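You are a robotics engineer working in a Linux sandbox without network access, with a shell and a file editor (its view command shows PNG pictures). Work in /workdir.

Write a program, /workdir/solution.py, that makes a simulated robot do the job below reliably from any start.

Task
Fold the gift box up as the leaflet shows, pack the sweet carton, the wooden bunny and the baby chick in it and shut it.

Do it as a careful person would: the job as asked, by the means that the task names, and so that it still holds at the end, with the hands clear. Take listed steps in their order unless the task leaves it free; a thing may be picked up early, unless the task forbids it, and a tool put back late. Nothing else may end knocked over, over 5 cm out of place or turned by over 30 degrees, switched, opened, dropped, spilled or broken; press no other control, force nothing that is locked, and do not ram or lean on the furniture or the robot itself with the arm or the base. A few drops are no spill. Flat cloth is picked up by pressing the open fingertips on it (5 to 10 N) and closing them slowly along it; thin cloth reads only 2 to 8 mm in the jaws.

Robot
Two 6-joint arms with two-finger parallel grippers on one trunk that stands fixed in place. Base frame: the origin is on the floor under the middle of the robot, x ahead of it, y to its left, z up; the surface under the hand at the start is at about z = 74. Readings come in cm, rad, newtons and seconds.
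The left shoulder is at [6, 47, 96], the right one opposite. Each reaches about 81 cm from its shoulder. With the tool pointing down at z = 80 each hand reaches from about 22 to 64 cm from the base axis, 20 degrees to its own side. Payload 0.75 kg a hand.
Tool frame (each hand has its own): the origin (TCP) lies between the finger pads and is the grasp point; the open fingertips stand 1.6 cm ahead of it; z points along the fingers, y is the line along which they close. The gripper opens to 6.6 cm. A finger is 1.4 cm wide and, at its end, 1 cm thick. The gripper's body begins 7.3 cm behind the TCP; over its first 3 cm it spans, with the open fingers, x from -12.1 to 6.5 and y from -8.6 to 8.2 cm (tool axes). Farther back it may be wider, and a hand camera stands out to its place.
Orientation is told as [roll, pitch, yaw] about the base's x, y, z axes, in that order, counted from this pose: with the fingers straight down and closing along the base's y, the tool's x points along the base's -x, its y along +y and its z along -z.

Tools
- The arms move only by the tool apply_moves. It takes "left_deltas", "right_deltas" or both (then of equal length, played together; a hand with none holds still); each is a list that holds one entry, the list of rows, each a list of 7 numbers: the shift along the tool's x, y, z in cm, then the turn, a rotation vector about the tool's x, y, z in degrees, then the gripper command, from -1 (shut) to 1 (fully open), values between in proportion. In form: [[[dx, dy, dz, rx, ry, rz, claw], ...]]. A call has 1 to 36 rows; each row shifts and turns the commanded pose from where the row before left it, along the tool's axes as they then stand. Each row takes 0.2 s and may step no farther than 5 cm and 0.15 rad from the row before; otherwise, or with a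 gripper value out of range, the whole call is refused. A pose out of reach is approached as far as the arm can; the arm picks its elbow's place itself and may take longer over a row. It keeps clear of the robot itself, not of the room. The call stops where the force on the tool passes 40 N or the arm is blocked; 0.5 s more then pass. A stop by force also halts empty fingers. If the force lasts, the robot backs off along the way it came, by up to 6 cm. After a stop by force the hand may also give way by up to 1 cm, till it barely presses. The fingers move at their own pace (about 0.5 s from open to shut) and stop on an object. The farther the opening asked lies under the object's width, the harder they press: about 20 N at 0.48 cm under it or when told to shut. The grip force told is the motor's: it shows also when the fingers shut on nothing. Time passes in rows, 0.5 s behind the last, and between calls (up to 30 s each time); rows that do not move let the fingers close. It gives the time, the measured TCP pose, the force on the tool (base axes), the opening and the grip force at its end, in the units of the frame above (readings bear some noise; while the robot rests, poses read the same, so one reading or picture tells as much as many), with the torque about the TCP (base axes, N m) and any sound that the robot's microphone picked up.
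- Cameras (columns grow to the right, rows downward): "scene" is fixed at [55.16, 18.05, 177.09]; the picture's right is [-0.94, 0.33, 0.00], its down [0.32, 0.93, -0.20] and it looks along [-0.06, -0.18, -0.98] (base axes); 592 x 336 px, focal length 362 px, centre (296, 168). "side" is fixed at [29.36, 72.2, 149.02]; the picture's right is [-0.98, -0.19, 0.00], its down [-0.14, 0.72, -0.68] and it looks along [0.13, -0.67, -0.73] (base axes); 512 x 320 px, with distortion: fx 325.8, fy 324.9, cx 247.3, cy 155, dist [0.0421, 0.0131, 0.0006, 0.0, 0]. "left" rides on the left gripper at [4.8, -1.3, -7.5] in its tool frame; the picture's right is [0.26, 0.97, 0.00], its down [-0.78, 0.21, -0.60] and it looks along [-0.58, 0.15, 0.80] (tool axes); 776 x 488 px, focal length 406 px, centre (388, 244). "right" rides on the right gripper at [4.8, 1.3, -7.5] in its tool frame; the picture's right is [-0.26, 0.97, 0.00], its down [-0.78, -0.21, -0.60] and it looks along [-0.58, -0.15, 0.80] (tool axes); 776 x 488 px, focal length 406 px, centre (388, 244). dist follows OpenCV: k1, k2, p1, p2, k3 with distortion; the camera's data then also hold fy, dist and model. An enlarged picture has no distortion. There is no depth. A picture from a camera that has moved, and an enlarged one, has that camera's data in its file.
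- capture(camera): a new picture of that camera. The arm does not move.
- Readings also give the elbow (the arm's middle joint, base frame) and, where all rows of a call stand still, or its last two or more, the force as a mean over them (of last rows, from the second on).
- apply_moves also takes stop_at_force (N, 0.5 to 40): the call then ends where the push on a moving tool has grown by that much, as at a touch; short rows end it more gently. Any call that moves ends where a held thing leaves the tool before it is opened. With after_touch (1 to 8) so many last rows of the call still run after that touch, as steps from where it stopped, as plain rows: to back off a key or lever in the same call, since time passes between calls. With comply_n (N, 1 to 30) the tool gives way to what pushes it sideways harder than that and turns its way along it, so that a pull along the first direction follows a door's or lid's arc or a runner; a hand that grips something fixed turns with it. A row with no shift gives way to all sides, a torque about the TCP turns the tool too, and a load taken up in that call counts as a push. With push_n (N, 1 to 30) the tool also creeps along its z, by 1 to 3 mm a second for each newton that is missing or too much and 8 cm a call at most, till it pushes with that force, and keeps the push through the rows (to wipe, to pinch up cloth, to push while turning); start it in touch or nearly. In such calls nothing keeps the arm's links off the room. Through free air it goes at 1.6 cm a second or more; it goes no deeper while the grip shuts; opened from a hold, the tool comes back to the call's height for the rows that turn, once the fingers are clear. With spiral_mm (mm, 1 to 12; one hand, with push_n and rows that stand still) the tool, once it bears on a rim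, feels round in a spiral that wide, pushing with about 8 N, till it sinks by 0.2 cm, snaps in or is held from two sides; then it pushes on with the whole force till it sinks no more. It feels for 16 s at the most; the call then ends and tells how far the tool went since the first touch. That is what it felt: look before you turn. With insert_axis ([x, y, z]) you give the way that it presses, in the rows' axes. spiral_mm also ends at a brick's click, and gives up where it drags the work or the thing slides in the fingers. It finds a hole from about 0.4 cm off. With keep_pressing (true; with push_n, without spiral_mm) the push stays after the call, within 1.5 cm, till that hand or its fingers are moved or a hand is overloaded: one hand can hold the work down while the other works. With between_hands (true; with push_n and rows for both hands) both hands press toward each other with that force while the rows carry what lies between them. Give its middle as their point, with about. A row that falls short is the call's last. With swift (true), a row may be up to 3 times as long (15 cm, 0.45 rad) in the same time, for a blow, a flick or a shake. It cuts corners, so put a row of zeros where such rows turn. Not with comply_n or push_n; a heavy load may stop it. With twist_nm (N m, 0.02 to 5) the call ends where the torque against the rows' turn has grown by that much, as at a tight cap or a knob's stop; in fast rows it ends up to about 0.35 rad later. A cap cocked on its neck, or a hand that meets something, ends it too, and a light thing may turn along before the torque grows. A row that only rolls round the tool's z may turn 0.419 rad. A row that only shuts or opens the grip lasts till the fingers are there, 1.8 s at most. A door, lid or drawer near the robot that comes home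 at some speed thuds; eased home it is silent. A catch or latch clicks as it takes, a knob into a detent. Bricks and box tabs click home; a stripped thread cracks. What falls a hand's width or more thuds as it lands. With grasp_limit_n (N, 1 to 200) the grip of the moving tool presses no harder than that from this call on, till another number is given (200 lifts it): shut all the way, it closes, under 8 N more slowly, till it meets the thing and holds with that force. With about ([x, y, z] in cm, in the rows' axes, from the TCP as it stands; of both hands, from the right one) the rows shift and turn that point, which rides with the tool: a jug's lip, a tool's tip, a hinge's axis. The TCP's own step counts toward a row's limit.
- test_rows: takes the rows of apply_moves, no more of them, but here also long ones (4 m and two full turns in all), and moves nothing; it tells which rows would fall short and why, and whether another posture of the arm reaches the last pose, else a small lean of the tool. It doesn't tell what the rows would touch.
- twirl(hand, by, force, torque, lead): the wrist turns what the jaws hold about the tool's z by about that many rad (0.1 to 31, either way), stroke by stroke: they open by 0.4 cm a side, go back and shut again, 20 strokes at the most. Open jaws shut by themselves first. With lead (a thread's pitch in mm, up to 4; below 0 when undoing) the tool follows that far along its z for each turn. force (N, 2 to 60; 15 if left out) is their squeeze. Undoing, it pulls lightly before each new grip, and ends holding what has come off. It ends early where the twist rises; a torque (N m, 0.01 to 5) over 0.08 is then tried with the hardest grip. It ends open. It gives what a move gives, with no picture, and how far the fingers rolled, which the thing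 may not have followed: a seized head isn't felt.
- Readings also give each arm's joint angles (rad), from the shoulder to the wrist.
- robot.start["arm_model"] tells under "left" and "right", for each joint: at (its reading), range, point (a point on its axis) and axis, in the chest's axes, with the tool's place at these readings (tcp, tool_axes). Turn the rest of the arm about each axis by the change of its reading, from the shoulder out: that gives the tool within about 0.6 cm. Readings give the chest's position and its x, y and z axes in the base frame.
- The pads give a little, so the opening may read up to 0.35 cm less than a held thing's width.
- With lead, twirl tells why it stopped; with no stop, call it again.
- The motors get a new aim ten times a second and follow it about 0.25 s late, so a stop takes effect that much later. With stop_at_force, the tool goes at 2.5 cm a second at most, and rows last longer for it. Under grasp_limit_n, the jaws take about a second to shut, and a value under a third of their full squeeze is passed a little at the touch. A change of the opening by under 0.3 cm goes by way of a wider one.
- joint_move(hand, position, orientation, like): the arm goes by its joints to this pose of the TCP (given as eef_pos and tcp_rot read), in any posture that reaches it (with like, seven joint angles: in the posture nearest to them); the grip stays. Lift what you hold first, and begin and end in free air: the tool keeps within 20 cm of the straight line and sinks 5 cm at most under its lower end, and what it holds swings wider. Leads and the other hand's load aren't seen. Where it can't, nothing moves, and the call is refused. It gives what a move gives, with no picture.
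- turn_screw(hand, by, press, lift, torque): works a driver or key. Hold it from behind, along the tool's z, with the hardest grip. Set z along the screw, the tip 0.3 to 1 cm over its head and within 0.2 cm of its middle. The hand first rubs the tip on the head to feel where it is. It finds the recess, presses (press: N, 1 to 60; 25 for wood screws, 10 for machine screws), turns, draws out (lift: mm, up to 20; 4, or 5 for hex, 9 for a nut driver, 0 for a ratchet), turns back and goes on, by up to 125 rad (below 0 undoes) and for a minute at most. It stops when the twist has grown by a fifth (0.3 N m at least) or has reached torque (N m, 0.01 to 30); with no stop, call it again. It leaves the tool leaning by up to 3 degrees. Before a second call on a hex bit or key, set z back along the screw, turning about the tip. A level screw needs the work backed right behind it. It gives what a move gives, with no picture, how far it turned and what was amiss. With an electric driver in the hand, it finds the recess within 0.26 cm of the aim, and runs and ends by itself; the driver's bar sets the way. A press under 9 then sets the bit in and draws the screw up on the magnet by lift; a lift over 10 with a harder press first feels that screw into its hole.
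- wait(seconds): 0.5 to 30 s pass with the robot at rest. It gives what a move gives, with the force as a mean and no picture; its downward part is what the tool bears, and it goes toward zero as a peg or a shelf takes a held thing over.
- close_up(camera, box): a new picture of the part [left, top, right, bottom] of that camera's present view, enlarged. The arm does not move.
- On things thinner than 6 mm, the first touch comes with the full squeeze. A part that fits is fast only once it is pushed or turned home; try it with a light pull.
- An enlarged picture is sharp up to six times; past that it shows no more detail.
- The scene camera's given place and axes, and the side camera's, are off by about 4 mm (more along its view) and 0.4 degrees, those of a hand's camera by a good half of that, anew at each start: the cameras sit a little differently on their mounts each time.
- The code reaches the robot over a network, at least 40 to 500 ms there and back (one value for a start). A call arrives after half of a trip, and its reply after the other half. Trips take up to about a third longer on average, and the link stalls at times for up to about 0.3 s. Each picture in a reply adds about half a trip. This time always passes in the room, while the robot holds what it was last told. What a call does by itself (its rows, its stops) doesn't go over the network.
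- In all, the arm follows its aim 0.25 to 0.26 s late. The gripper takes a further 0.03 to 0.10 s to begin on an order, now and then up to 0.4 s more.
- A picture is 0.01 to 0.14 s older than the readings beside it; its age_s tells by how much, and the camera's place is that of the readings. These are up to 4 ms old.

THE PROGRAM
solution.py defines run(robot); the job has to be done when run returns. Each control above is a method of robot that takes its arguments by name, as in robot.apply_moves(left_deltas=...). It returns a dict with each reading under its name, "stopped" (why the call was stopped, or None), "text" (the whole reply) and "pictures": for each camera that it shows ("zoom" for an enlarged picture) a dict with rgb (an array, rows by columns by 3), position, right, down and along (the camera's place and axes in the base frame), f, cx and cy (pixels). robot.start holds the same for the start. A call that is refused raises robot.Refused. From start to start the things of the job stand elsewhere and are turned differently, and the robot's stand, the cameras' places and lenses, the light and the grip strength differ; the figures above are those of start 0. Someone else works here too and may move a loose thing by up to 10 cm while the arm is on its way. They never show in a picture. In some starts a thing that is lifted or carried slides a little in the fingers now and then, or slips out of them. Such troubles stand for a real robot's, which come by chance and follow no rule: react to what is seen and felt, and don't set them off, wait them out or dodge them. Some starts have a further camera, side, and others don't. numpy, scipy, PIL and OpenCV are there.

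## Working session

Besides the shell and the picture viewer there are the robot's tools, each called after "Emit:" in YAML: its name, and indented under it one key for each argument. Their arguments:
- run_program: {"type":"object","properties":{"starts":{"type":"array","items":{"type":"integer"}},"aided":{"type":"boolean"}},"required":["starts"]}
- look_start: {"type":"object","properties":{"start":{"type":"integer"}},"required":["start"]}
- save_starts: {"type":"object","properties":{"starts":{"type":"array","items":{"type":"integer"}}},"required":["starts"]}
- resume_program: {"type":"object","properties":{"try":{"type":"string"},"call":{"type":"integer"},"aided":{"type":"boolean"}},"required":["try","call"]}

Start 0 reads:
time_s: 0.0
left_eef_pos: [31.54, 16.11, 103.72]
left_tcp_rot: [0.016, 0.014, -0.002]
left_force: [0.4, -0.2, 0.4]
left_moment: [-0.02, 0.01, 0.0]
left_finger_gap: 6.63
left_finger_force: 0.0
left_joint angles: [0.88, 0.155, 0.0, 1.45, 0.002, 1.557, 0.876]
left_elbow: [12.65, 38.84, 124.78]
right_eef_pos: [33.16, -11.93, 99.95]
right_tcp_rot: [-0.017, 0.014, 0.003]
right_force: [0.4, 0.1, -0.2]
right_moment: [0.0, 0.01, -0.03]
right_finger_gap: 6.62
right_finger_force: 0.0
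right_joint angles: [0.911, 0.314, 0.0, 1.349, 0.002, 1.501, 0.906]
right_elbow: [14.94, -35.24, 122.5]
chest position: [-0.02, -0.01, 96.01]
chest axes: [[1.0, 0.0, 0.0], [0.0, 1.0, 0.0], [0.0, 0.0, 1.0]]
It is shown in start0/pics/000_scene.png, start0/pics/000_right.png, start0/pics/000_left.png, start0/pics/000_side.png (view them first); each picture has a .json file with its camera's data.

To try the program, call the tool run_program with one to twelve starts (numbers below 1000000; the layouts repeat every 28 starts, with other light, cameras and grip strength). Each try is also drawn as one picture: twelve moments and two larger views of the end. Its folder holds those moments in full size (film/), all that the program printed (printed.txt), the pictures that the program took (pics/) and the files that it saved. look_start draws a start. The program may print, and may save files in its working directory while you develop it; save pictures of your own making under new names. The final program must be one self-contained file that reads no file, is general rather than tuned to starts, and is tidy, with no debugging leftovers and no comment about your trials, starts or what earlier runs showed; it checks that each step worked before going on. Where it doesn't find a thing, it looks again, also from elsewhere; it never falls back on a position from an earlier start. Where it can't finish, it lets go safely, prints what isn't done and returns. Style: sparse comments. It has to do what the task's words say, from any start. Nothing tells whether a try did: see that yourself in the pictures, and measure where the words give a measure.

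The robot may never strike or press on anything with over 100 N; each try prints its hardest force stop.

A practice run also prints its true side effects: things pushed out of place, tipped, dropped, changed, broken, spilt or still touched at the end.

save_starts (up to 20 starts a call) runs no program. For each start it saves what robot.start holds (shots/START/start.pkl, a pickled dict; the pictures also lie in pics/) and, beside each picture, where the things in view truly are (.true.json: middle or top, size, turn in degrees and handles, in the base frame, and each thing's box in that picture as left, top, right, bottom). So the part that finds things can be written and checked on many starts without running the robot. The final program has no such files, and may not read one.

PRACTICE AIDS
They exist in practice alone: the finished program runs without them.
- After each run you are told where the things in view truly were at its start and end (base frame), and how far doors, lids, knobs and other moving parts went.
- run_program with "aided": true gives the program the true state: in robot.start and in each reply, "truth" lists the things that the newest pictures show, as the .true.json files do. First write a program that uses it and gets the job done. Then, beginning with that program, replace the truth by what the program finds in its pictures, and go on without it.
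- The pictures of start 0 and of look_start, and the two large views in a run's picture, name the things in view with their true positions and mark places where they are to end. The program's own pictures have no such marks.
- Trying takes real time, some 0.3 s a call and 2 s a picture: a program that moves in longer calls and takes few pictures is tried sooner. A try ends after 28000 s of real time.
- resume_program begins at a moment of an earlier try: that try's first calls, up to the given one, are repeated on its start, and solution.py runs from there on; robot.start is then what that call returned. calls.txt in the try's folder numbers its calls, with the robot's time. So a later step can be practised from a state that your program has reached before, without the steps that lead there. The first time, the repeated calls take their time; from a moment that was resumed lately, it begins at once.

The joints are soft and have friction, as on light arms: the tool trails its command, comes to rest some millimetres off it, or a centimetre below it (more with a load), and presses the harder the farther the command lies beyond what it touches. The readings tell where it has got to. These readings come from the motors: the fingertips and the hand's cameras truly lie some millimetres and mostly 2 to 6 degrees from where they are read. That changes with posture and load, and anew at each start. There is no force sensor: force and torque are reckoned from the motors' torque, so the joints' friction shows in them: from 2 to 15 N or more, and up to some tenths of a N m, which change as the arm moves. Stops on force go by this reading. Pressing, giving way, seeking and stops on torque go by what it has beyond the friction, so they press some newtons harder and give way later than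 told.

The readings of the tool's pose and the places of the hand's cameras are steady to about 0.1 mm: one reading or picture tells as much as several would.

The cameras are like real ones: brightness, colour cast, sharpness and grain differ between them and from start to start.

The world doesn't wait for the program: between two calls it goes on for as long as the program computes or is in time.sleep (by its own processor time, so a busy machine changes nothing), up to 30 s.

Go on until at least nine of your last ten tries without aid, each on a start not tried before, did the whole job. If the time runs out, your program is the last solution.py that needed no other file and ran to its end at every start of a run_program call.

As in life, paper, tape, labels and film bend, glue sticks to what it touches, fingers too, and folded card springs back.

```bash
cd /workdir; ls -laR . | head -50; cat start0/pics/*.json; nproc; free -g; python3 -V
```

```text
.:
total 16
drwxr-xr-x  4 agent agent 4096 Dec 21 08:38 .
drwxr-xr-x 22 root  root  4096 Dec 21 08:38 ..
drwxr-xr-x  2 agent agent 4096 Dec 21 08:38 pics
drwxr-xr-x  3 agent agent 4096 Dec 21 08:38 start0

./pics:
total 8
drwxr-xr-x 2 agent agent 4096 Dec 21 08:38 .
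drwxr-xr-x 4 agent agent 4096 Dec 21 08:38 ..

./start0:
total 12
drwxr-xr-x 3 agent agent 4096 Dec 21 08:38 .
drwxr-xr-x 4 agent agent 4096 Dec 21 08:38 ..
drwxr-xr-x 2 agent agent 4096 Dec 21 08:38 pics

./start0/pics:
total 1464
drwxr-xr-x 2 agent agent   4096 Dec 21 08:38 .
drwxr-xr-x 3 agent agent   4096 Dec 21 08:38 ..
-rw-r--r-- 1 agent agent    196 Jan  1  1970 000_left.json
-rw-r--r-- 1 agent agent 463474 Jan  1  1970 000_left.png
-rw-r--r-- 1 agent agent    197 Jan  1  1970 000_right.json
-rw-r--r-- 1 agent agent 464001 Jan  1  1970 000_right.png
-rw-r--r-- 1 agent agent    196 Jan  1  1970 000_scene.json
-rw-r--r-- 1 agent agent 283389 Jan  1  1970 000_scene.png
-rw-r--r-- 1 agent agent    270 Jan  1  1970 000_side.json
-rw-r--r-- 1 agent agent 252472 Jan  1  1970 000_side.png
{"position": [26.73, 14.83, 111.25], "right": [-0.2533, 0.9672, 0.0179], "down": [0.7848, 0.1946, 0.5885], "along": [0.5658, 0.1631, -0.8083], "f": 406.1, "cx": 388.0, "cy": 244.0, "age_s": 0.023}{"position": [28.51, -10.59, 107.5], "right": [0.252, 0.9675, -0.0208], "down": [0.7853, -0.1919, 0.5886], "along": [0.5655, -0.1646, -0.8082], "f": 406.1, "cx": 388.0, "cy": 244.0, "age_s": 0.029}{"position": [55.16, 18.05, 177.09], "right": [-0.9439, 0.3301, 0.0], "down": [0.3237, 0.9257, -0.1958], "along": [-0.0646, -0.1848, -0.9806], "f": 362.0, "cx": 296.0, "cy": 168.0, "age_s": 0.083}{"position": [29.36, 72.2, 149.02], "right": [-0.9816, -0.1911, 0.0], "down": [-0.1404, 0.7209, -0.6786], "along": [0.1297, -0.6661, -0.7345], "f": 325.8, "cx": 247.3, "cy": 155.0, "fy": 324.9, "dist": [0.0421, 0.0131, 0.0006, 0.0, 0], "model": "radial", "age_s": 0.054}2
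               total        used        free      shared  buff/cache   available
Mem:               3           0           3           0           0           3
Swap:              0           0           0
Python 3.13.15
```

View /workdir/start0/pics/000_scene.png

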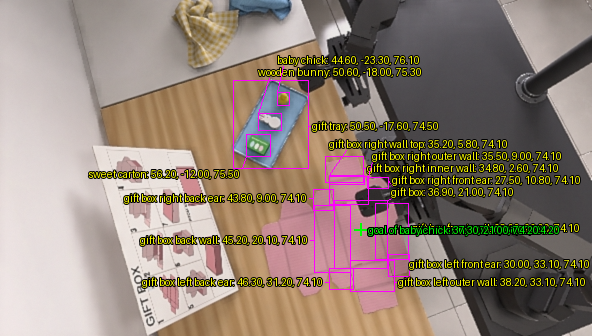

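View /workdir/start0/pics/000_right.png

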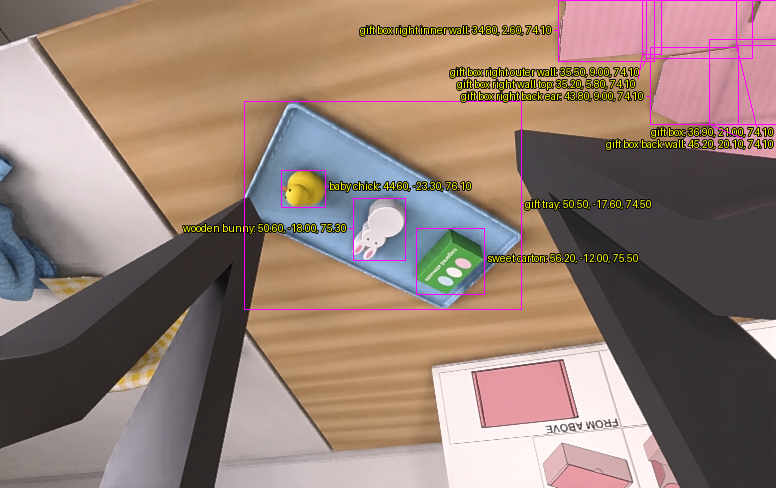

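View /workdir/start0/pics/000_left.png

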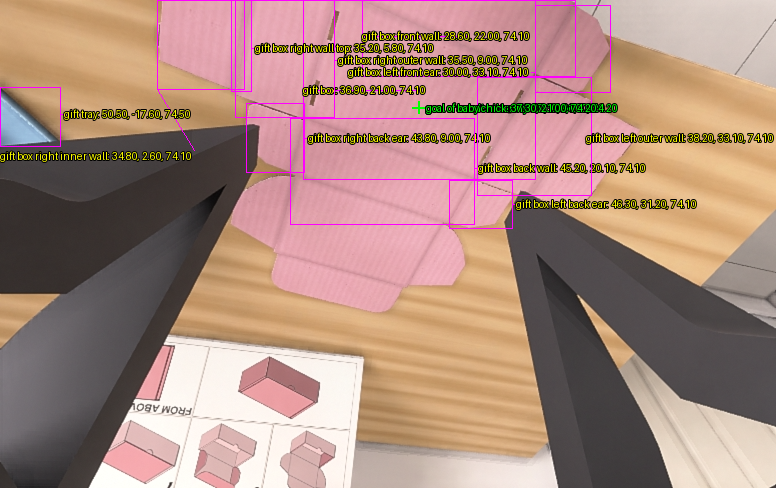

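View /workdir/start0/pics/000_side.png

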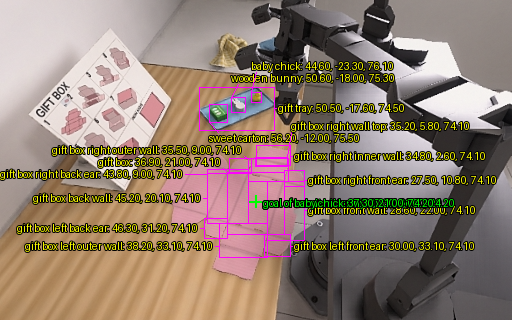

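Emit:
save_starts:
  starts: [0,1,2,3,4,5,6,7,8,9,10,11,12,13,14,15,16,17,18,19]

```text
shots/0: start.pkl, pics/000_scene.true.json, pics/000_right.true.json, pics/000_left.true.json, pics/000_side.true.json
shots/1: start.pkl, pics/000_scene.true.json, pics/000_right.true.json, pics/000_left.true.json, pics/000_side.true.json
shots/2: start.pkl, pics/000_scene.true.json, pics/000_right.true.json, pics/000_left.true.json, pics/000_side.true.json
shots/3: start.pkl, pics/000_scene.true.json, pics/000_right.true.json, pics/000_left.true.json, pics/000_side.true.json
shots/4: start.pkl, pics/000_scene.true.json, pics/000_right.true.json, pics/000_left.true.json, pics/000_side.true.json
shots/5: start.pkl, pics/000_scene.true.json, pics/000_right.true.json, pics/000_left.true.json, pics/000_side.true.json
shots/6: start.pkl, pics/000_scene.true.json, pics/000_right.true.json, pics/000_left.true.json, pics/000_side.true.json
shots/7: start.pkl, pics/000_scene.true.json, pics/000_right.true.json, pics/000_left.true.json, pics/000_side.true.json
shots/8: start.pkl, pics/000_scene.true.json, pics/000_right.true.json, pics/000_left.true.json, pics/000_side.true.json
shots/9: start.pkl, pics/000_scene.true.json, pics/000_right.true.json, pics/000_left.true.json, pics/000_side.true.json
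shots/10: start.pkl, pics/000_scene.true.json, pics/000_right.true.json, pics/000_left.true.json, pics/000_side.true.json
shots/11: start.pkl, pics/000_scene.true.json, pics/000_right.true.json, pics/000_left.true.json, pics/000_side.true.json
shots/12: start.pkl, pics/000_scene.true.json, pics/000_right.true.json, pics/000_left.true.json, pics/000_side.true.json
shots/13: start.pkl, pics/000_scene.true.json, pics/000_right.true.json, pics/000_left.true.json, pics/000_side.true.json
shots/14: start.pkl, pics/000_scene.true.json, pics/000_right.true.json, pics/000_left.true.json, pics/000_side.true.json
shots/15: start.pkl, pics/000_scene.true.json, pics/000_right.true.json, pics/000_left.true.json, pics/000_side.true.json
shots/16: start.pkl, pics/000_scene.true.json, pics/000_right.true.json, pics/000_left.true.json, pics/000_side.true.json
shots/17: start.pkl, pics/000_scene.true.json, pics/000_right.true.json, pics/000_left.true.json, pics/000_side.true.json
shots/18: start.pkl, pics/000_scene.true.json, pics/000_right.true.json, pics/000_left.true.json, pics/000_side.true.json
shots/19: start.pkl, pics/000_scene.true.json, pics/000_right.true.json, pics/000_left.true.json, pics/000_side.true.json
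```

Emit:
save_starts:
  starts: [20,21,22,23,24,25,26,27]

```text
shots/20: start.pkl, pics/000_scene.true.json, pics/000_right.true.json, pics/000_left.true.json, pics/000_side.true.json
shots/21: start.pkl, pics/000_scene.true.json, pics/000_right.true.json, pics/000_left.true.json, pics/000_side.true.json
shots/22: start.pkl, pics/000_scene.true.json, pics/000_right.true.json, pics/000_left.true.json, pics/000_side.true.json
shots/23: start.pkl, pics/000_scene.true.json, pics/000_right.true.json, pics/000_left.true.json, pics/000_side.true.json
shots/24: start.pkl, pics/000_scene.true.json, pics/000_right.true.json, pics/000_left.true.json, pics/000_side.true.json
shots/25: start.pkl, pics/000_scene.true.json, pics/000_right.true.json, pics/000_left.true.json, pics/000_side.true.json
shots/26: start.pkl, pics/000_scene.true.json, pics/000_right.true.json, pics/000_left.true.json, pics/000_side.true.json
shots/27: start.pkl, pics/000_scene.true.json, pics/000_right.true.json, pics/000_left.true.json, pics/000_side.true.json
```

```bash
cd /workdir; ls shots/0 shots/0/pics; cat shots/0/pics/000_scene.true.json; echo; python3 -c "
import pickle
d=pickle.load(open('shots/0/start.pkl','rb'))
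for k,v in d.items():
    if k=='pictures':
        for c,p in v.items(): print(c,{a:(b if a!='rgb' else b.shape) for a,b in p.items()})
    else: print(k,repr(v))
"; pip list 2>/dev/null
```

```text
shots/0:
pics
start.pkl

shots/0/pics:
000_left.json
000_left.png
000_left.true.json
000_right.json
000_right.png
000_right.true.json
000_scene.json
000_scene.png
000_scene.true.json
000_side.json
000_side.png
000_side.true.json
{"time_s": 0.0, "things": [{"name": "gift box", "centre": [36.9, 21.0, 74.1], "size": [18.1, 10.7, 0.2], "yaw": -96.0, "tilt": 0, "foot_top_z": [74.0, 74.2], "box": [334, 200, 387, 268]}, {"name": "sweet carton", "centre": [56.2, -12.0, 75.5], "size": [6.0, 4.0, 2.2], "yaw": -46.0, "tilt": 0, "foot_top_z": [74.4, 76.6], "box": [246, 134, 270, 156]}, {"name": "gift box inside", "top": [37.3, 21.0, 74.2], "size": [14.2, 8.1], "yaw": -96.0}, {"name": "wooden bunny", "centre": [50.6, -18.0, 75.3], "size": [3.4, 6.9, 1.8], "yaw": -136.0, "tilt": 0, "foot_top_z": [74.4, 76.2], "box": [258, 113, 281, 130]}, {"name": "baby chick", "centre": [44.6, -23.3, 76.1], "size": [3.4, 3.8, 3.5], "yaw": -46.0, "tilt": 0, "foot_top_z": [74.4, 77.9], "box": [277, 92, 289, 105]}, {"name": "gift box right inner wall", "centre": [34.8, 2.6, 74.1], "handles": [[34.6, 0.5, 74.1]], "moves": "turns", "axis": [-0.99, 0.11, 0.0], "pivot": [35.1, 5.6, 74.1], "now": 0.0, "shut_open": [90.0, 0.0], "box": [325, 156, 363, 182]}, {"name": "gift box right front ear", "centre": [27.5, 10.8, 74.1], "handles": [[27.7, 9.0, 74.1]], "moves": "turns", "axis": [-0.99, 0.11, 0.0], "pivot": [27.5, 13.2, 74.1], "now": -0.0, "shut_open": [90.0, 0.0], "box": [367, 177, 388, 188]}, {"name": "gift box front wall", "centre": [28.6, 22.0, 74.1], "moves": "turns", "axis": [0.11, 0.99, 0.0], "pivot": [31.6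, 21.6, 74.1], "now": -0.0, "shut_open": [90.0, 0.0], "box": [375, 203, 408, 259]}, {"name": "gift box right outer wall", "centre": [35.5, 9.0, 74.1], "moves": "turns", "axis": [-0.99, 0.11, 0.0], "pivot": [35.9, 12.0, 74.1], "now": -0.0, "shut_open": [90.0, 0.0], "box": [329, 176, 368, 204]}, {"name": "gift box right wall top", "centre": [35.2, 5.8, 74.1], "moves": "turns", "axis": [-0.99, 0.11, 0.0], "pivot": [35.2, 6.0, 74.1], "now": 0.0, "shut_open": [90.0, 0.0], "box": [329, 175, 364, 184]}, {"name": "gift tray", "centre": [50.5, -17.6, 74.5], "size": [13.0, 25.0, 1.0], "yaw": -46.0, "tilt": 0, "foot_top_z": [74.0, 75.0], "box": [233, 80, 308, 168]}, {"name": "gift box right back ear", "centre": [43.8, 9.0, 74.1], "handles": [[43.2, 7.3, 74.1]], "moves": "turns", "axis": [-0.99, 0.11, 0.0], "pivot": [44.2, 11.3, 74.1], "now": 0.0, "shut_open": [90.0, 0.0], "box": [313, 189, 333, 210]}, {"name": "gift box back wall", "centre": [45.2, 20.1, 74.1], "moves": "turns", "axis": [-0.11, -0.99, 0.0], "pivot": [42.2, 20.4, 74.1], "now": -0.0, "shut_open": [90.0, 0.0], "box": [314, 205, 350, 272]}, {"name": "gift box left front ear", "centre": [30.0, 33.1, 74.1], "handles": [[30.6, 34.8, 74.1]], "moves": "turns", "axis": [0.99, -0.11, 0.0], "pivot": [29.5, 30.8, 74.1], "now": -0.0, "shut_open": [90.0, 0.0], "box": [388, 254, 409, 276]}, {"name": "gift box left outer wall", "centre": [38.2, 33.1, 74.1], "moves": "turns", "axis": [0.99, -0.11, 0.0], "pivot": [37.9, 30.1, 74.1], "now": -0.0, "shut_open": [90.0, 0.0], "box": [350, 260, 394, 291]}, {"name": "gift box left back ear", "centre": [46.3, 31.2, 74.1], "handles": [[46.1, 33.1, 74.1]], "moves": "turns", "axis": [0.99, -0.11, 0.0], "pivot": [46.2, 28.9, 74.1], "now": 0.0, "shut_open": [90.0, 0.0], "box": [329, 268, 353, 289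]}]}
stopped None
text 'time_s: 0.0\nleft_eef_pos: [31.54, 16.11, 103.72]\nleft_tcp_rot: [0.016, 0.014, -0.002]\nleft_force: [0.4, -0.2, 0.4]\nleft_moment: [-0.02, 0.01, 0.0]\nleft_finger_gap: 6.63\nleft_finger_force: 0.0\nleft_joint angles: [0.88, 0.155, 0.0, 1.45, 0.002, 1.557, 0.876]\nleft_elbow: [12.65, 38.84, 124.78]\nright_eef_pos: [33.16, -11.93, 99.95]\nright_tcp_rot: [-0.017, 0.014, 0.003]\nright_force: [0.4, 0.1, -0.2]\nright_moment: [0.0, 0.01, -0.03]\nright_finger_gap: 6.62\nright_finger_force: 0.0\nright_joint angles: [0.911, 0.314, 0.0, 1.349, 0.002, 1.501, 0.906]\nright_elbow: [14.94, -35.24, 122.5]\nchest position: [-0.02, -0.01, 96.01]\nchest axes: [[1.0, 0.0, 0.0], [0.0, 1.0, 0.0], [0.0, 0.0, 1.0]]'
time_s 0.0
left_eef_pos [31.54, 16.11, 103.72]
left_tcp_rot [0.016, 0.014, -0.002]
left_force [0.4, -0.2, 0.4]
left_moment [-0.02, 0.01, 0.0]
left_finger_gap 6.63
left_finger_force 0.0
left_joint angles [0.88, 0.155, 0.0, 1.45, 0.002, 1.557, 0.876]
left_elbow [12.65, 38.84, 124.78]
right_eef_pos [33.16, -11.93, 99.95]
right_tcp_rot [-0.017, 0.014, 0.003]
right_force [0.4, 0.1, -0.2]
right_moment [0.0, 0.01, -0.03]
right_finger_gap 6.62
right_finger_force 0.0
right_joint angles [0.911, 0.314, 0.0, 1.349, 0.002, 1.501, 0.906]
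right_elbow [14.94, -35.24, 122.5]
chest position [-0.02, -0.01, 96.01]
chest axes [[1.0, 0.0, 0.0], [0.0, 1.0, 0.0], [0.0, 0.0, 1.0]]
scene {'position': array([ 55.16,  18.05, 177.09]), 'right': array([-0.9439,  0.3301,  0.    ]), 'down': array([ 0.3237,  0.9257, -0.1958]), 'along': array([-0.0646, -0.1848, -0.9806]), 'f': 362.0, 'cx': 296.0, 'cy': 168.0, 'age_s': 0.083, 'rgb': (336, 592, 3)}
right {'position': array([ 28.51, -10.59, 107.5 ]), 'right': array([ 0.252 ,  0.9675, -0.0208]), 'down': array([ 0.7853, -0.1919,  0.5886]), 'along': array([ 0.5655, -0.1646, -0.8082]), 'f': 406.1, 'cx': 388.0, 'cy': 244.0, 'age_s': 0.029, 'rgb': (488, 776, 3)}
left {'position': array([ 26.73,  14.83, 111.25]), 'right': array([-0.2533,  0.9672,  0.0179]), 'down': array([0.7848, 0.1946, 0.5885]), 'along': array([ 0.5658,  0.1631, -0.8083]), 'f': 406.1, 'cx': 388.0, 'cy': 244.0, 'age_s': 0.023, 'rgb': (488, 776, 3)}
side {'position': array([ 29.36,  72.2 , 149.02]), 'right': array([-0.9816, -0.1911,  0.    ]), 'down': array([-0.1404,  0.7209, -0.6786]), 'along': array([ 0.1297, -0.6661, -0.7345]), 'f': 325.8, 'cx': 247.3, 'cy': 155.0, 'fy': 324.9, 'dist': array([0.0421, 0.0131, 0.0006, 0.    , 0.    ]), 'model': 'radial', 'age_s': 0.054, 'rgb': (320, 512, 3)}
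arm_model {'left': {'at': [0.87965, 0.15533, 0.0, 1.45019, 0.0014, 1.55718, 0.87668], 'range': [[-3.05433, 3.05433], [-1.81514, 1.22173], [0.0, 0.0], [0.03491, 3.10669], [-3.05433, 3.05433], [-1.8326, 2.19911], [-3.05433, 3.05433]], 'point': [[6.0, 47.0, -4.8], [6.0, 47.0, 0.0], [6.0, 47.0, 0.0], [12.71, 38.89, 28.72], [25.45, 23.49, 28.02], [31.82, 15.79, 27.68], [31.67, 15.95, 17.2]], 'axis': [[0.0, 0.0, -1.0], [0.7705, 0.6374, 0.0], [0.0, 0.0, 0.0], [0.7705, 0.6374, 0.0], [-0.637, 0.7701, 0.0347], [0.7705, 0.6374, -0.0015], [0.0146, -0.0153, 0.9998]], 'slides': [False, False, False, False, False, False, False], 'tcp': [31.54, 16.09, 7.71], 'tool_axes': [[-0.9999, 0.0022, 0.0138], [0.0024, 0.9999, 0.0153], [-0.0138, 0.0153, -0.9998]]}, 'right': {'at': [0.91141, 0.31468, 0.0, 1.34844, 0.00157, 1.50116, 0.90617], 'range': [[-3.05433, 3.05433], [-1.81514, 1.22173], [0.0, 0.0], [0.03491, 3.10669], [-3.05433, 3.05433], [-1.8326, 2.19911], [-3.05433, 3.05433]], 'point': [[6.0, -47.0, -4.81], [6.0, -47.0, 0.0], [6.0, -47.0, 0.0], [15.16, -35.19, 26.68], [27.36, -19.45, 24.84], [33.46, -11.58, 23.92], [33.3, -11.75, 13.45]], 'axis': [[0.0, 0.0, 1.0], [-0.7904, 0.6126, 0.0], [0.0, 0.0, 0.0], [-0.7904, 0.6126, 0.0], [0.61, 0.787, -0.0922], [-0.7903, 0.6127, 0.0015], [-0.0151, -0.017, -0.9997]], 'slides': [False, False, False, False, False, False, False], 'tcp': [33.16, -11.92, 3.95], 'tool_axes': [[-0.9999, -0.0043, 0.0144], [-0.0045, 0.9998, -0.017], [-0.0143, -0.017, -0.9998]]}}
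```

```bash
cd /workdir; mkdir -p v; python3 -c "
import pickle,numpy as np,cv2
ims=[]
for s in range(28):
    d=pickle.load(open(f'shots/{s}/start.pkl','rb'))
    im=d['pictures']['scene']['rgb'].copy()
    print(s,im.shape,[ (c,p['rgb'].shape[:2],p['f']) for c,p in d['pictures'].items()],d['pictures']['scene']['position'])
    im=cv2.resize(im,(592,336));cv2.putText(im,str(s),(5,25),0,1,(255,0,0),2)
    ims.append(im)
for k in range(0,28,12):
    a=ims[k:k+12]
    while len(a)%3: a.append(a[0]*0)
    cv2.imwrite(f'v/sc{k}.png',np.vstack([np.hstack(a[i:i+3]) for i in range(0,len(a),3)])[:,:,::-1])
"
```

```text
0 (336, 592, 3) [('scene', (336, 592), 362.0), ('right', (488, 776), 406.1), ('left', (488, 776), 406.1), ('side', (320, 512), 325.8)] [ 55.16  18.05 177.09]
1 (336, 592, 3) [('scene', (336, 592), 461.6), ('right', (488, 776), 406.1), ('left', (488, 776), 406.1), ('side', (320, 512), 436.2)] [  3.79  15.65 210.26]
2 (336, 592, 3) [('scene', (336, 592), 323.9), ('right', (488, 776), 406.1), ('left', (488, 776), 406.1), ('side', (320, 512), 436.2)] [ 11.11 -26.88 169.28]
3 (336, 592, 3) [('scene', (336, 592), 286.8), ('right', (488, 776), 406.1), ('left', (488, 776), 406.1), ('side', (320, 512), 436.2)] [ 46.17   2.11 175.67]
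4 (336, 592, 3) [('scene', (336, 592), 340.0), ('right', (488, 776), 406.1), ('left', (488, 776), 406.1), ('side', (320, 512), 436.2)] [ 31.21  32.99 176.04]
5 (336, 592, 3) [('scene', (336, 592), 461.6), ('right', (488, 776), 406.1), ('left', (488, 776), 406.1), ('side', (320, 512), 338.8)] [ 52.99  21.71 206.66]
6 (336, 592, 3) [('scene', (336, 592), 461.6), ('right', (488, 776), 406.1), ('left', (488, 776), 406.1), ('side', (320, 512), 433.4)] [-10.02 -37.98 207.26]
7 (336, 592, 3) [('scene', (336, 592), 303.8), ('right', (488, 776), 406.1), ('left', (488, 776), 406.1), ('side', (320, 512), 436.2)] [ 34.66  25.16 175.77]
8 (336, 592, 3) [('scene', (336, 592), 390.2), ('right', (488, 776), 406.1), ('left', (488, 776), 406.1), ('side', (320, 512), 357.4)] [ -0.71 -11.75 169.33]
9 (336, 592, 3) [('scene', (336, 592), 461.6), ('right', (488, 776), 406.1), ('left', (488, 776), 406.1), ('side', (320, 512), 436.2)] [ 49.77   1.89 212.58]
10 (336, 592, 3) [('scene', (336, 592), 461.6), ('right', (488, 776), 406.1), ('left', (488, 776), 406.1), ('side', (320, 512), 434.9)] [ -2.41  -1.13 209.7 ]
11 (336, 592, 3) [('scene', (336, 592), 316.5), ('right', (488, 776), 406.1), ('left', (488, 776), 406.1), ('side', (320, 512), 311.5)] [ 17.49 -28.46 171.68]
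12 (336, 592, 3) [('scene', (336, 592), 455.1), ('right', (488, 776), 406.1), ('left', (488, 776), 406.1), ('side', (320, 512), 307.4)] [ 11.53  33.3  204.62]
13 (336, 592, 3) [('scene', (336, 592), 461.6), ('right', (488, 776), 406.1), ('left', (488, 776), 406.1), ('side', (320, 512), 334.1)] [ 62.22   9.69 212.53]
14 (336, 592, 3) [('scene', (336, 592), 381.2), ('right', (488, 776), 406.1), ('left', (488, 776), 406.1), ('side', (320, 512), 343.2)] [  3.98  -3.22 169.55]
15 (336, 592, 3) [('scene', (336, 592), 389.4), ('right', (488, 776), 406.1), ('left', (488, 776), 406.1), ('side', (320, 512), 318.4)] [ 17.03  -3.73 169.64]
16 (336, 592, 3) [('scene', (336, 592), 432.6), ('right', (488, 776), 406.1), ('left', (488, 776), 406.1), ('side', (320, 512), 436.2)] [ 54.45  21.57 209.68]
17 (336, 592, 3) [('scene', (336, 592), 305.5), ('right', (488, 776), 406.1), ('left', (488, 776), 406.1), ('side', (320, 512), 329.9)] [ 10.61 -25.24 172.5 ]
18 (336, 592, 3) [('scene', (336, 592), 323.0), ('right', (488, 776), 406.1), ('left', (488, 776), 406.1), ('side', (320, 512), 436.2)] [  7.58 -20.29 168.01]
19 (336, 592, 3) [('scene', (336, 592), 461.6), ('right', (488, 776), 406.1), ('left', (488, 776), 406.1), ('side', (320, 512), 436.2)] [  3.5   10.71 206.77]
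20 (336, 592, 3) [('scene', (336, 592), 461.6), ('right', (488, 776), 406.1), ('left', (488, 776), 406.1), ('side', (320, 512), 348.5)] [ -4.85 -19.2  203.  ]
21 (336, 592, 3) [('scene', (336, 592), 461.6), ('right', (488, 776), 406.1), ('left', (488, 776), 406.1), ('side', (320, 512), 365.5)] [ 10.3   49.47 205.55]
22 (336, 592, 3) [('scene', (336, 592), 358.1), ('right', (488, 776), 406.1), ('left', (488, 776), 406.1), ('side', (320, 512), 436.2)] [ 25.17  26.79 174.01]
23 (336, 592, 3) [('scene', (336, 592), 380.2), ('right', (488, 776), 406.1), ('left', (488, 776), 406.1), ('side', (320, 512), 436.2)] [ 22.68  25.56 173.32]
24 (336, 592, 3) [('scene', (336, 592), 350.6), ('right', (488, 776), 406.1), ('left', (488, 776), 406.1), ('side', (320, 512), 379.3)] [ 23.97  14.45 176.18]
25 (336, 592, 3) [('scene', (336, 592), 299.6), ('right', (488, 776), 406.1), ('left', (488, 776), 406.1), ('side', (320, 512), 436.2)] [ 50.62  21.28 178.2 ]
26 (336, 592, 3) [('scene', (336, 592), 326.4), ('right', (488, 776), 406.1), ('left', (488, 776), 406.1), ('side', (320, 512), 377.8)] [ 28.4   32.27 171.41]
27 (336, 592, 3) [('scene', (336, 592), 286.3), ('right', (488, 776), 406.1), ('left', (488, 776), 406.1), ('side', (320, 512), 343.3)] [ 13.98   6.14 179.07]
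```

View /workdir/v/sc0.png

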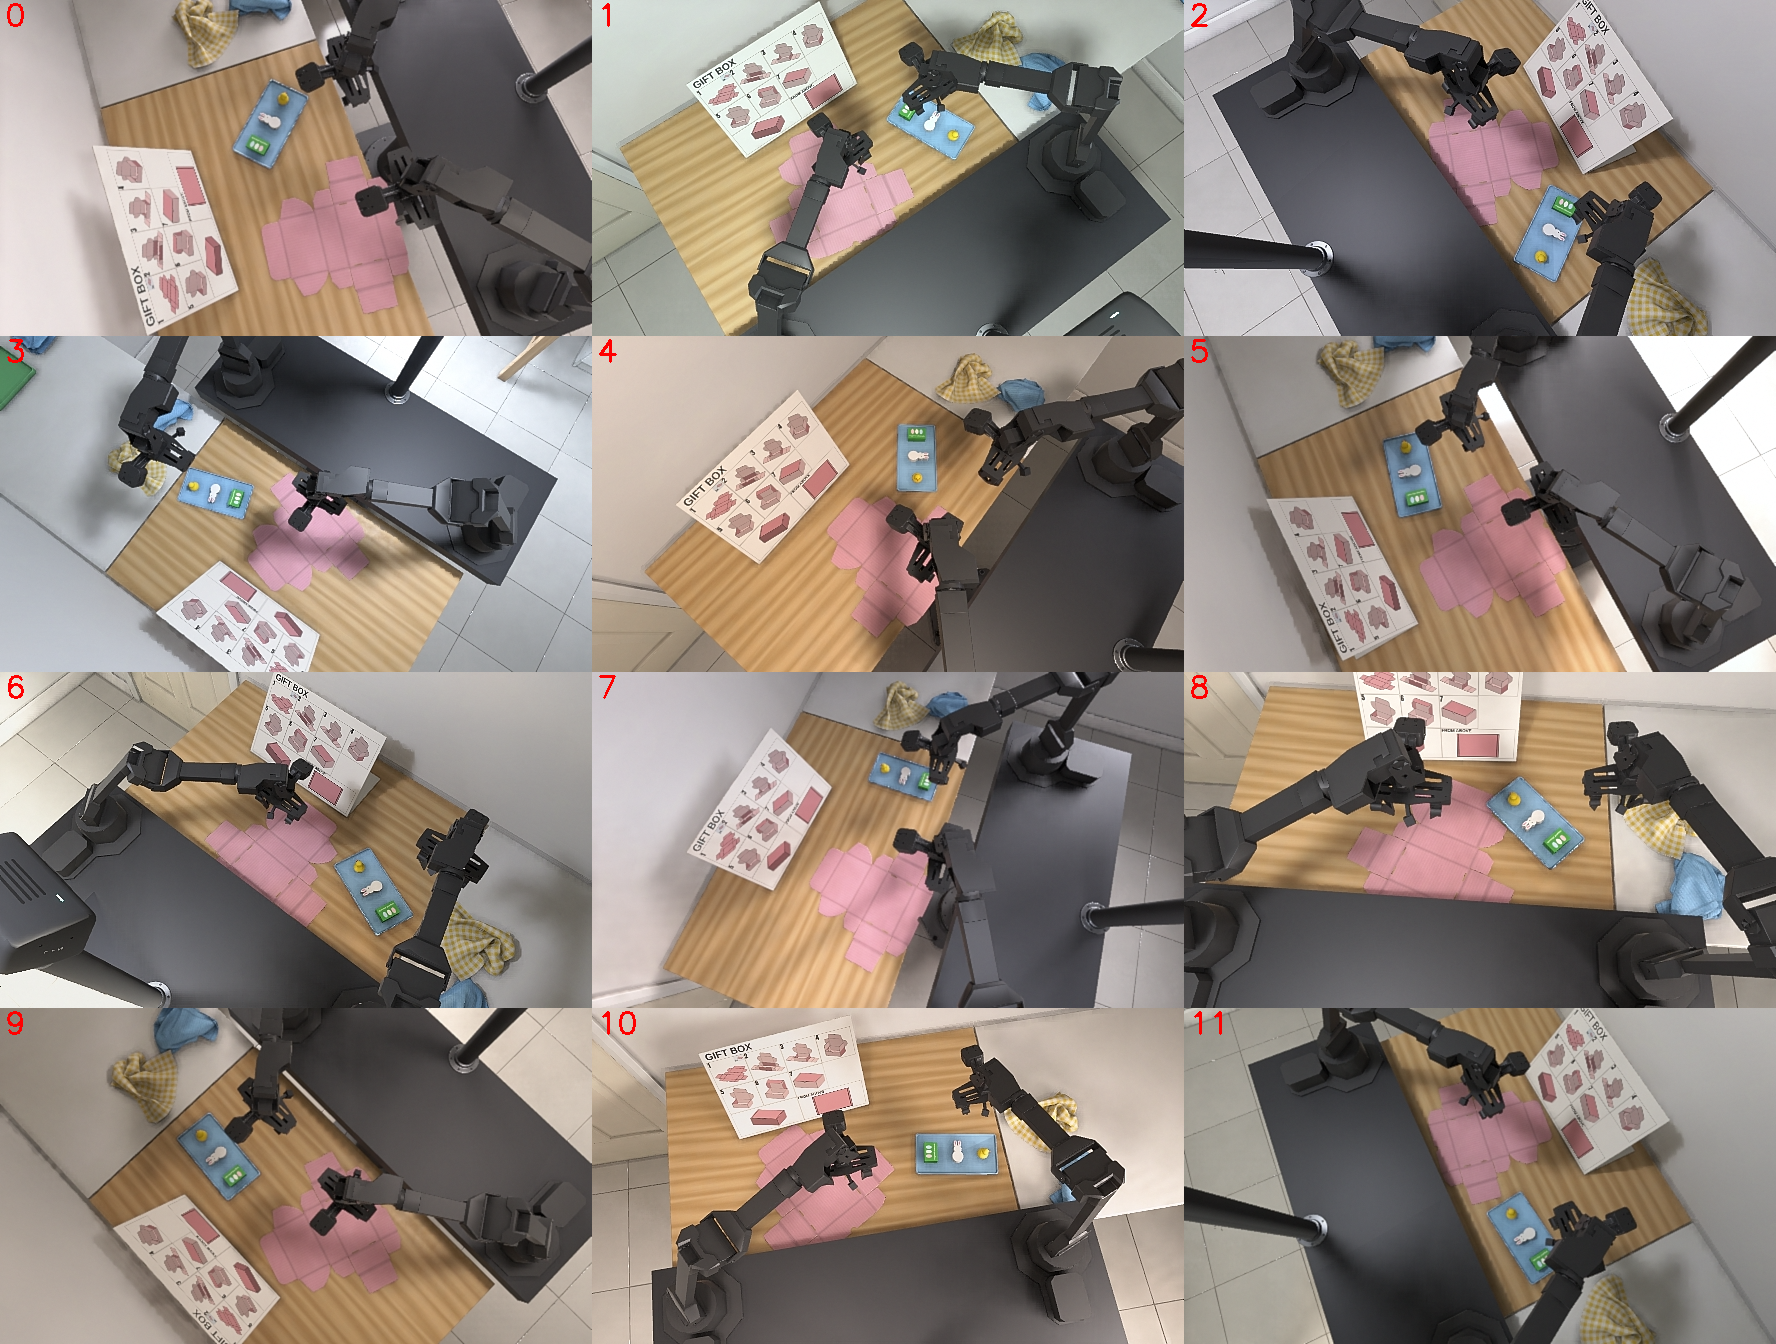

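View /workdir/v/sc12.png

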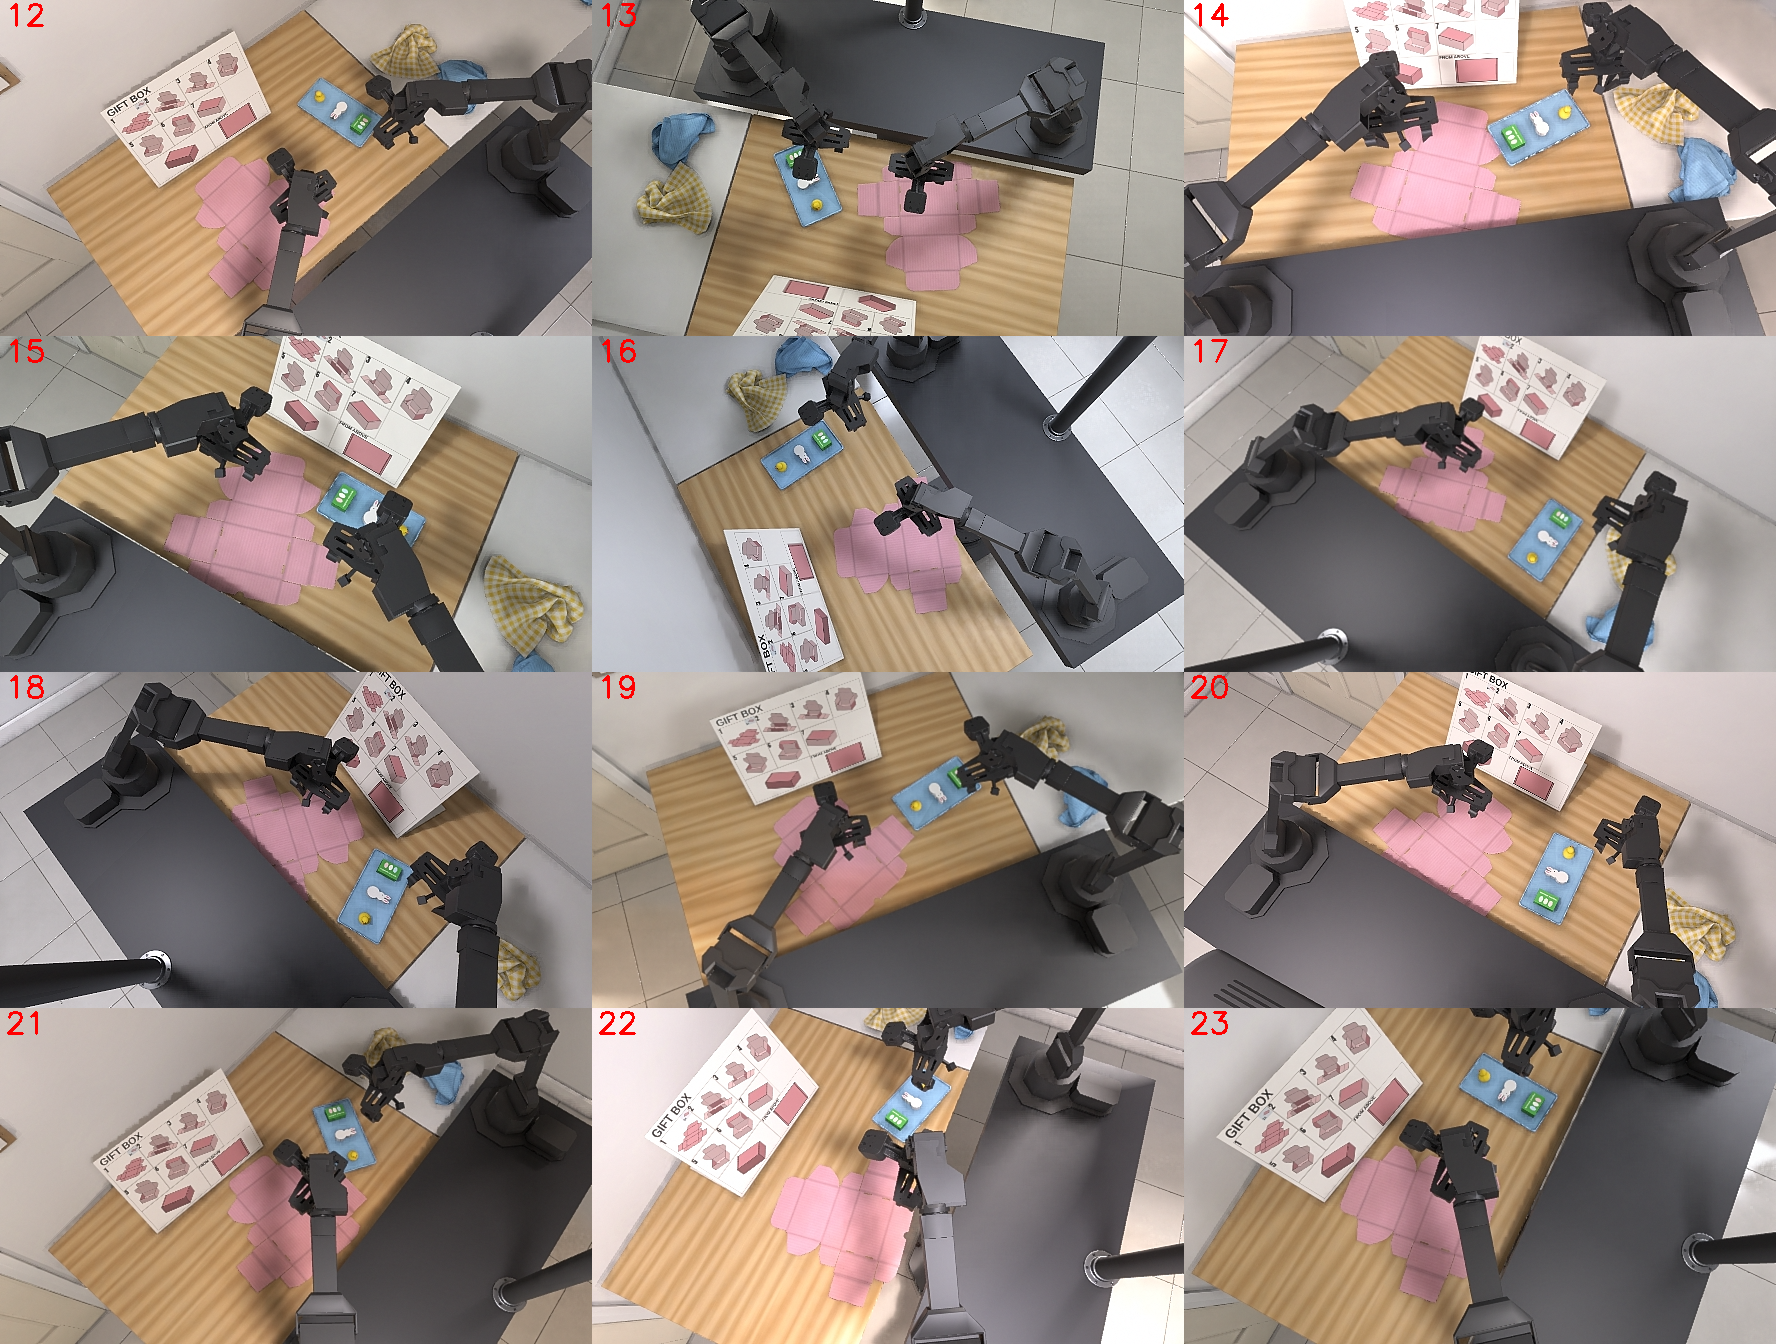

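```bash
cd /workdir; python3 -c "
import json,glob
for s in range(28):
    T={}
    for f in glob.glob(f'shots/{s}/pics/*.true.json'):
        for t in json.load(open(f))['things']: T[t['name']]=t
    def g(n):
        t=T.get(n)
        if not t: return '-'
        return f\"{t.get('centre',t.get('top'))[:2]} {t.get('size')} {t.get('yaw')}\"
    print(s,g('gift box'),T['gift box']['centre'][2],'|',g('sweet carton'),'|',g('wooden bunny'),'|',g('baby chick'),len(T))
print(sorted(T))
"; python3 -c "import importlib.metadata as m; print([ (d.name,d.version) for d in m.distributions()])"
```

```text
0 [36.9, 21.0] [18.1, 10.7, 0.2] -96.0 74.1 | [56.2, -12.0] [6.0, 4.0, 2.2] -46.0 | [50.6, -18.0] [3.4, 6.9, 1.8] -136.0 | [44.6, -23.3] [3.4, 3.8, 3.5] -46.0 16
1 [32.3, 12.7] [18.1, 10.7, 0.2] -102.0 74.1 | [46.5, -21.9] [6.0, 4.0, 2.2] -67.0 | [39.1, -25.5] [3.4, 6.9, 1.8] -157.0 | [31.6, -28.3] [3.4, 3.8, 3.5] -67.0 16
2 [28.3, 2.4] [18.1, 10.7, 0.2] -115.0 74.1 | [41.9, -26.7] [6.0, 4.0, 2.2] -64.0 | [34.7, -30.7] [3.4, 6.9, 1.8] -154.0 | [27.3, -33.9] [3.4, 3.8, 3.5] -64.0 16
3 [32.3, 2.9] [18.1, 10.7, 0.2] -105.0 74.1 | [41.2, -26.6] [6.0, 4.0, 2.2] 18.0 | [44.2, -34.3] [3.4, 6.9, 1.8] -72.0 | [46.3, -42.0] [3.4, 3.8, 3.5] 18.0 16
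4 [36.9, 14.2] [18.1, 10.7, 0.2] -91.0 74.1 | [61.8, -23.1] [6.0, 4.0, 2.2] -143.0 | [56.5, -16.8] [3.4, 6.9, 1.8] 127.0 | [52.1, -10.1] [3.4, 3.8, 3.5] -143.0 16
5 [34.9, 8.1] [18.1, 10.7, 0.2] -87.0 74.1 | [54.2, -16.2] [6.0, 4.0, 2.2] -12.0 | [52.9, -24.3] [3.4, 6.9, 1.8] -102.0 | [50.8, -32.0] [3.4, 3.8, 3.5] -12.0 16
6 [26.1, 3.2] [18.1, 10.7, 0.2] -94.0 74.1 | [37.9, -34.2] [6.0, 4.0, 2.2] 155.0 | [40.9, -26.5] [3.4, 6.9, 1.8] 65.0 | [44.7, -19.4] [3.4, 3.8, 3.5] 155.0 16
7 [37.9, 15.8] [18.1, 10.7, 0.2] -98.0 74.1 | [40.5, -30.1] [6.0, 4.0, 2.2] 90.0 | [48.7, -29.7] [3.4, 6.9, 1.8] 0.0 | [56.7, -30.1] [3.4, 3.8, 3.5] 90.0 16
8 [25.9, 2.6] [18.1, 10.7, 0.2] -110.0 74.1 | [36.5, -29.6] [6.0, 4.0, 2.2] 135.0 | [41.9, -23.4] [3.4, 6.9, 1.8] 45.0 | [47.9, -18.1] [3.4, 3.8, 3.5] 135.0 16
9 [35.7, 10.9] [18.1, 10.7, 0.2] -107.0 74.1 | [51.1, -23.2] [6.0, 4.0, 2.2] -4.0 | [50.9, -31.4] [3.4, 6.9, 1.8] -94.0 | [49.9, -39.4] [3.4, 3.8, 3.5] -4.0 16
10 [30.8, 11.4] [18.1, 10.7, 0.2] -59.0 74.1 | [40.8, -21.2] [6.0, 4.0, 2.2] -10.0 | [39.8, -29.4] [3.4, 6.9, 1.8] -100.0 | [38.0, -37.2] [3.4, 3.8, 3.5] -10.0 16
11 [31.2, 9.9] [18.1, 10.7, 0.2] -99.0 74.1 | [34.8, -34.3] [6.0, 4.0, 2.2] -173.0 | [33.4, -26.2] [3.4, 6.9, 1.8] 97.0 | [32.9, -18.2] [3.4, 3.8, 3.5] -173.0 16
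12 [38.0, 19.7] [18.1, 10.7, 0.2] -85.0 74.1 | [46.7, -23.0] [6.0, 4.0, 2.2] 102.0 | [54.6, -20.8] [3.4, 6.9, 1.8] 12.0 | [62.5, -19.6] [3.4, 3.8, 3.5] 102.0 16
13 [33.5, 16.0] [18.1, 10.7, 0.2] -76.0 74.1 | [29.9, -26.0] [6.0, 4.0, 2.2] 126.0 | [36.3, -20.8] [3.4, 6.9, 1.8] 36.0 | [43.0, -16.4] [3.4, 3.8, 3.5] 126.0 16
14 [28.5, 5.3] [18.1, 10.7, 0.2] -112.0 74.1 | [41.8, -17.0] [6.0, 4.0, 2.2] 20.0 | [45.0, -24.6] [3.4, 6.9, 1.8] -70.0 | [47.3, -32.3] [3.4, 3.8, 3.5] 20.0 16
15 [30.1, 15.3] [18.1, 10.7, 0.2] -74.0 74.1 | [52.8, 1.5] [6.0, 4.0, 2.2] -3.0 | [52.8, -6.7] [3.4, 6.9, 1.8] -93.0 | [52.0, -14.7] [3.4, 3.8, 3.5] -3.0 16
16 [33.9, 8.1] [18.1, 10.7, 0.2] -113.0 74.1 | [44.3, -38.0] [6.0, 4.0, 2.2] 95.0 | [52.4, -36.8] [3.4, 6.9, 1.8] 5.0 | [60.4, -36.5] [3.4, 3.8, 3.5] 95.0 16
17 [32.6, 5.6] [18.1, 10.7, 0.2] -70.0 74.1 | [47.6, -31.8] [6.0, 4.0, 2.2] -92.0 | [39.4, -31.9] [3.4, 6.9, 1.8] 178.0 | [31.4, -31.1] [3.4, 3.8, 3.5] -92.0 16
18 [25.2, 8.6] [18.1, 10.7, 0.2] -117.0 74.1 | [43.0, -22.4] [6.0, 4.0, 2.2] -73.0 | [35.3, -25.3] [3.4, 6.9, 1.8] -163.0 | [27.5, -27.2] [3.4, 3.8, 3.5] -73.0 16
19 [33.7, 10.3] [18.1, 10.7, 0.2] -68.0 74.1 | [49.5, -30.9] [6.0, 4.0, 2.2] -167.0 | [47.2, -23.0] [3.4, 6.9, 1.8] 103.0 | [45.8, -15.1] [3.4, 3.8, 3.5] -167.0 16
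20 [25.9, 13.3] [18.1, 10.7, 0.2] -100.0 74.1 | [31.9, -20.0] [6.0, 4.0, 2.2] 93.0 | [40.1, -19.1] [3.4, 6.9, 1.8] 3.0 | [48.1, -19.1] [3.4, 3.8, 3.5] 93.0 16
21 [33.1, 17.9] [18.1, 10.7, 0.2] -100.0 74.1 | [49.7, -19.6] [6.0, 4.0, 2.2] -123.0 | [42.6, -15.5] [3.4, 6.9, 1.8] 147.0 | [36.1, -10.8] [3.4, 3.8, 3.5] -123.0 16
22 [38.1, 10.8] [18.1, 10.7, 0.2] -83.0 74.1 | [43.1, -22.4] [6.0, 4.0, 2.2] -16.0 | [41.3, -30.4] [3.4, 6.9, 1.8] -106.0 | [38.7, -38.0] [3.4, 3.8, 3.5] -16.0 16
23 [37.1, 17.2] [18.1, 10.7, 0.2] -82.0 74.1 | [29.5, -20.2] [6.0, 4.0, 2.2] 83.0 | [37.7, -20.7] [3.4, 6.9, 1.8] -7.0 | [45.6, -22.1] [3.4, 3.8, 3.5] 83.0 16
24 [36.8, 11.9] [18.1, 10.7, 0.2] -114.0 74.1 | [58.1, -22.1] [6.0, 4.0, 2.2] -98.0 | [49.9, -21.4] [3.4, 6.9, 1.8] 172.0 | [42.0, -19.9] [3.4, 3.8, 3.5] -98.0 16
25 [35.7, 19.3] [18.1, 10.7, 0.2] -66.0 74.1 | [32.3, -29.7] [6.0, 4.0, 2.2] 113.0 | [39.7, -26.1] [3.4, 6.9, 1.8] 23.0 | [47.2, -23.4] [3.4, 3.8, 3.5] 113.0 16
26 [33.0, 20.3] [18.1, 10.7, 0.2] -101.0 74.1 | [37.9, -16.3] [6.0, 4.0, 2.2] 95.0 | [46.0, -15.2] [3.4, 6.9, 1.8] 5.0 | [54.0, -15.0] [3.4, 3.8, 3.5] 95.0 16
27 [24.3, 15.5] [18.1, 10.7, 0.2] -81.0 74.1 | [44.3, -31.6] [6.0, 4.0, 2.2] 114.0 | [51.6, -27.8] [3.4, 6.9, 1.8] 24.0 | [59.0, -24.9] [3.4, 3.8, 3.5] 114.0 16
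['baby chick', 'gift box', 'gift box back wall', 'gift box front wall', 'gift box inside', 'gift box lid', 'gift box right back ear', 'gift box right front ear', 'gift box right inner wall', 'gift box right lid wing', 'gift box right outer wall', 'gift box right wall top', 'gift box tuck flap', 'gift tray', 'sweet carton', 'wooden bunny']
[('opencv-python-headless', '4.12.0.88'), ('PyOpenGL', '3.1.10'), ('scipy', '1.16.1'), ('pillow', '12.3.0'), ('fsspec', '2024.12.0'), ('numpy', '2.3.5'), ('absl-py', '2.2.2'), ('glfw', '2.10.0'), ('mujoco', '3.10.0'), ('etils', '1.12.0'), ('typing_extensions', '4.15.0'), ('importlib_resources', '6.4.4'), ('zipp', '3.21.0')]
```

```bash
cd /workdir; cat > solution.py <<'EOF'
import numpy as np, json
def run(robot):
    print(json.dumps(robot.start.get('truth'),indent=0))
    r=robot.close_up(camera='scene',box=[85,10,295,140])
    print(r['text'])
    r=robot.close_up(camera='scene',box=[100,10,200,70])
    r=robot.close_up(camera='scene',box=[105,30,175,85])
    r=robot.close_up(camera='scene',box=[155,25,225,80])
    r=robot.close_up(camera='scene',box=[200,20,270,75])
    r=robot.close_up(camera='scene',box=[110,70,180,125])
    r=robot.close_up(camera='scene',box=[155,60,225,115])
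    r=robot.close_up(camera='scene',box=[200,60,270,115])
    print({k:(v if k!='rgb' else v.shape) for k,v in r['pictures']['zoom'].items()})
EOF
```

```text
(no output)
```

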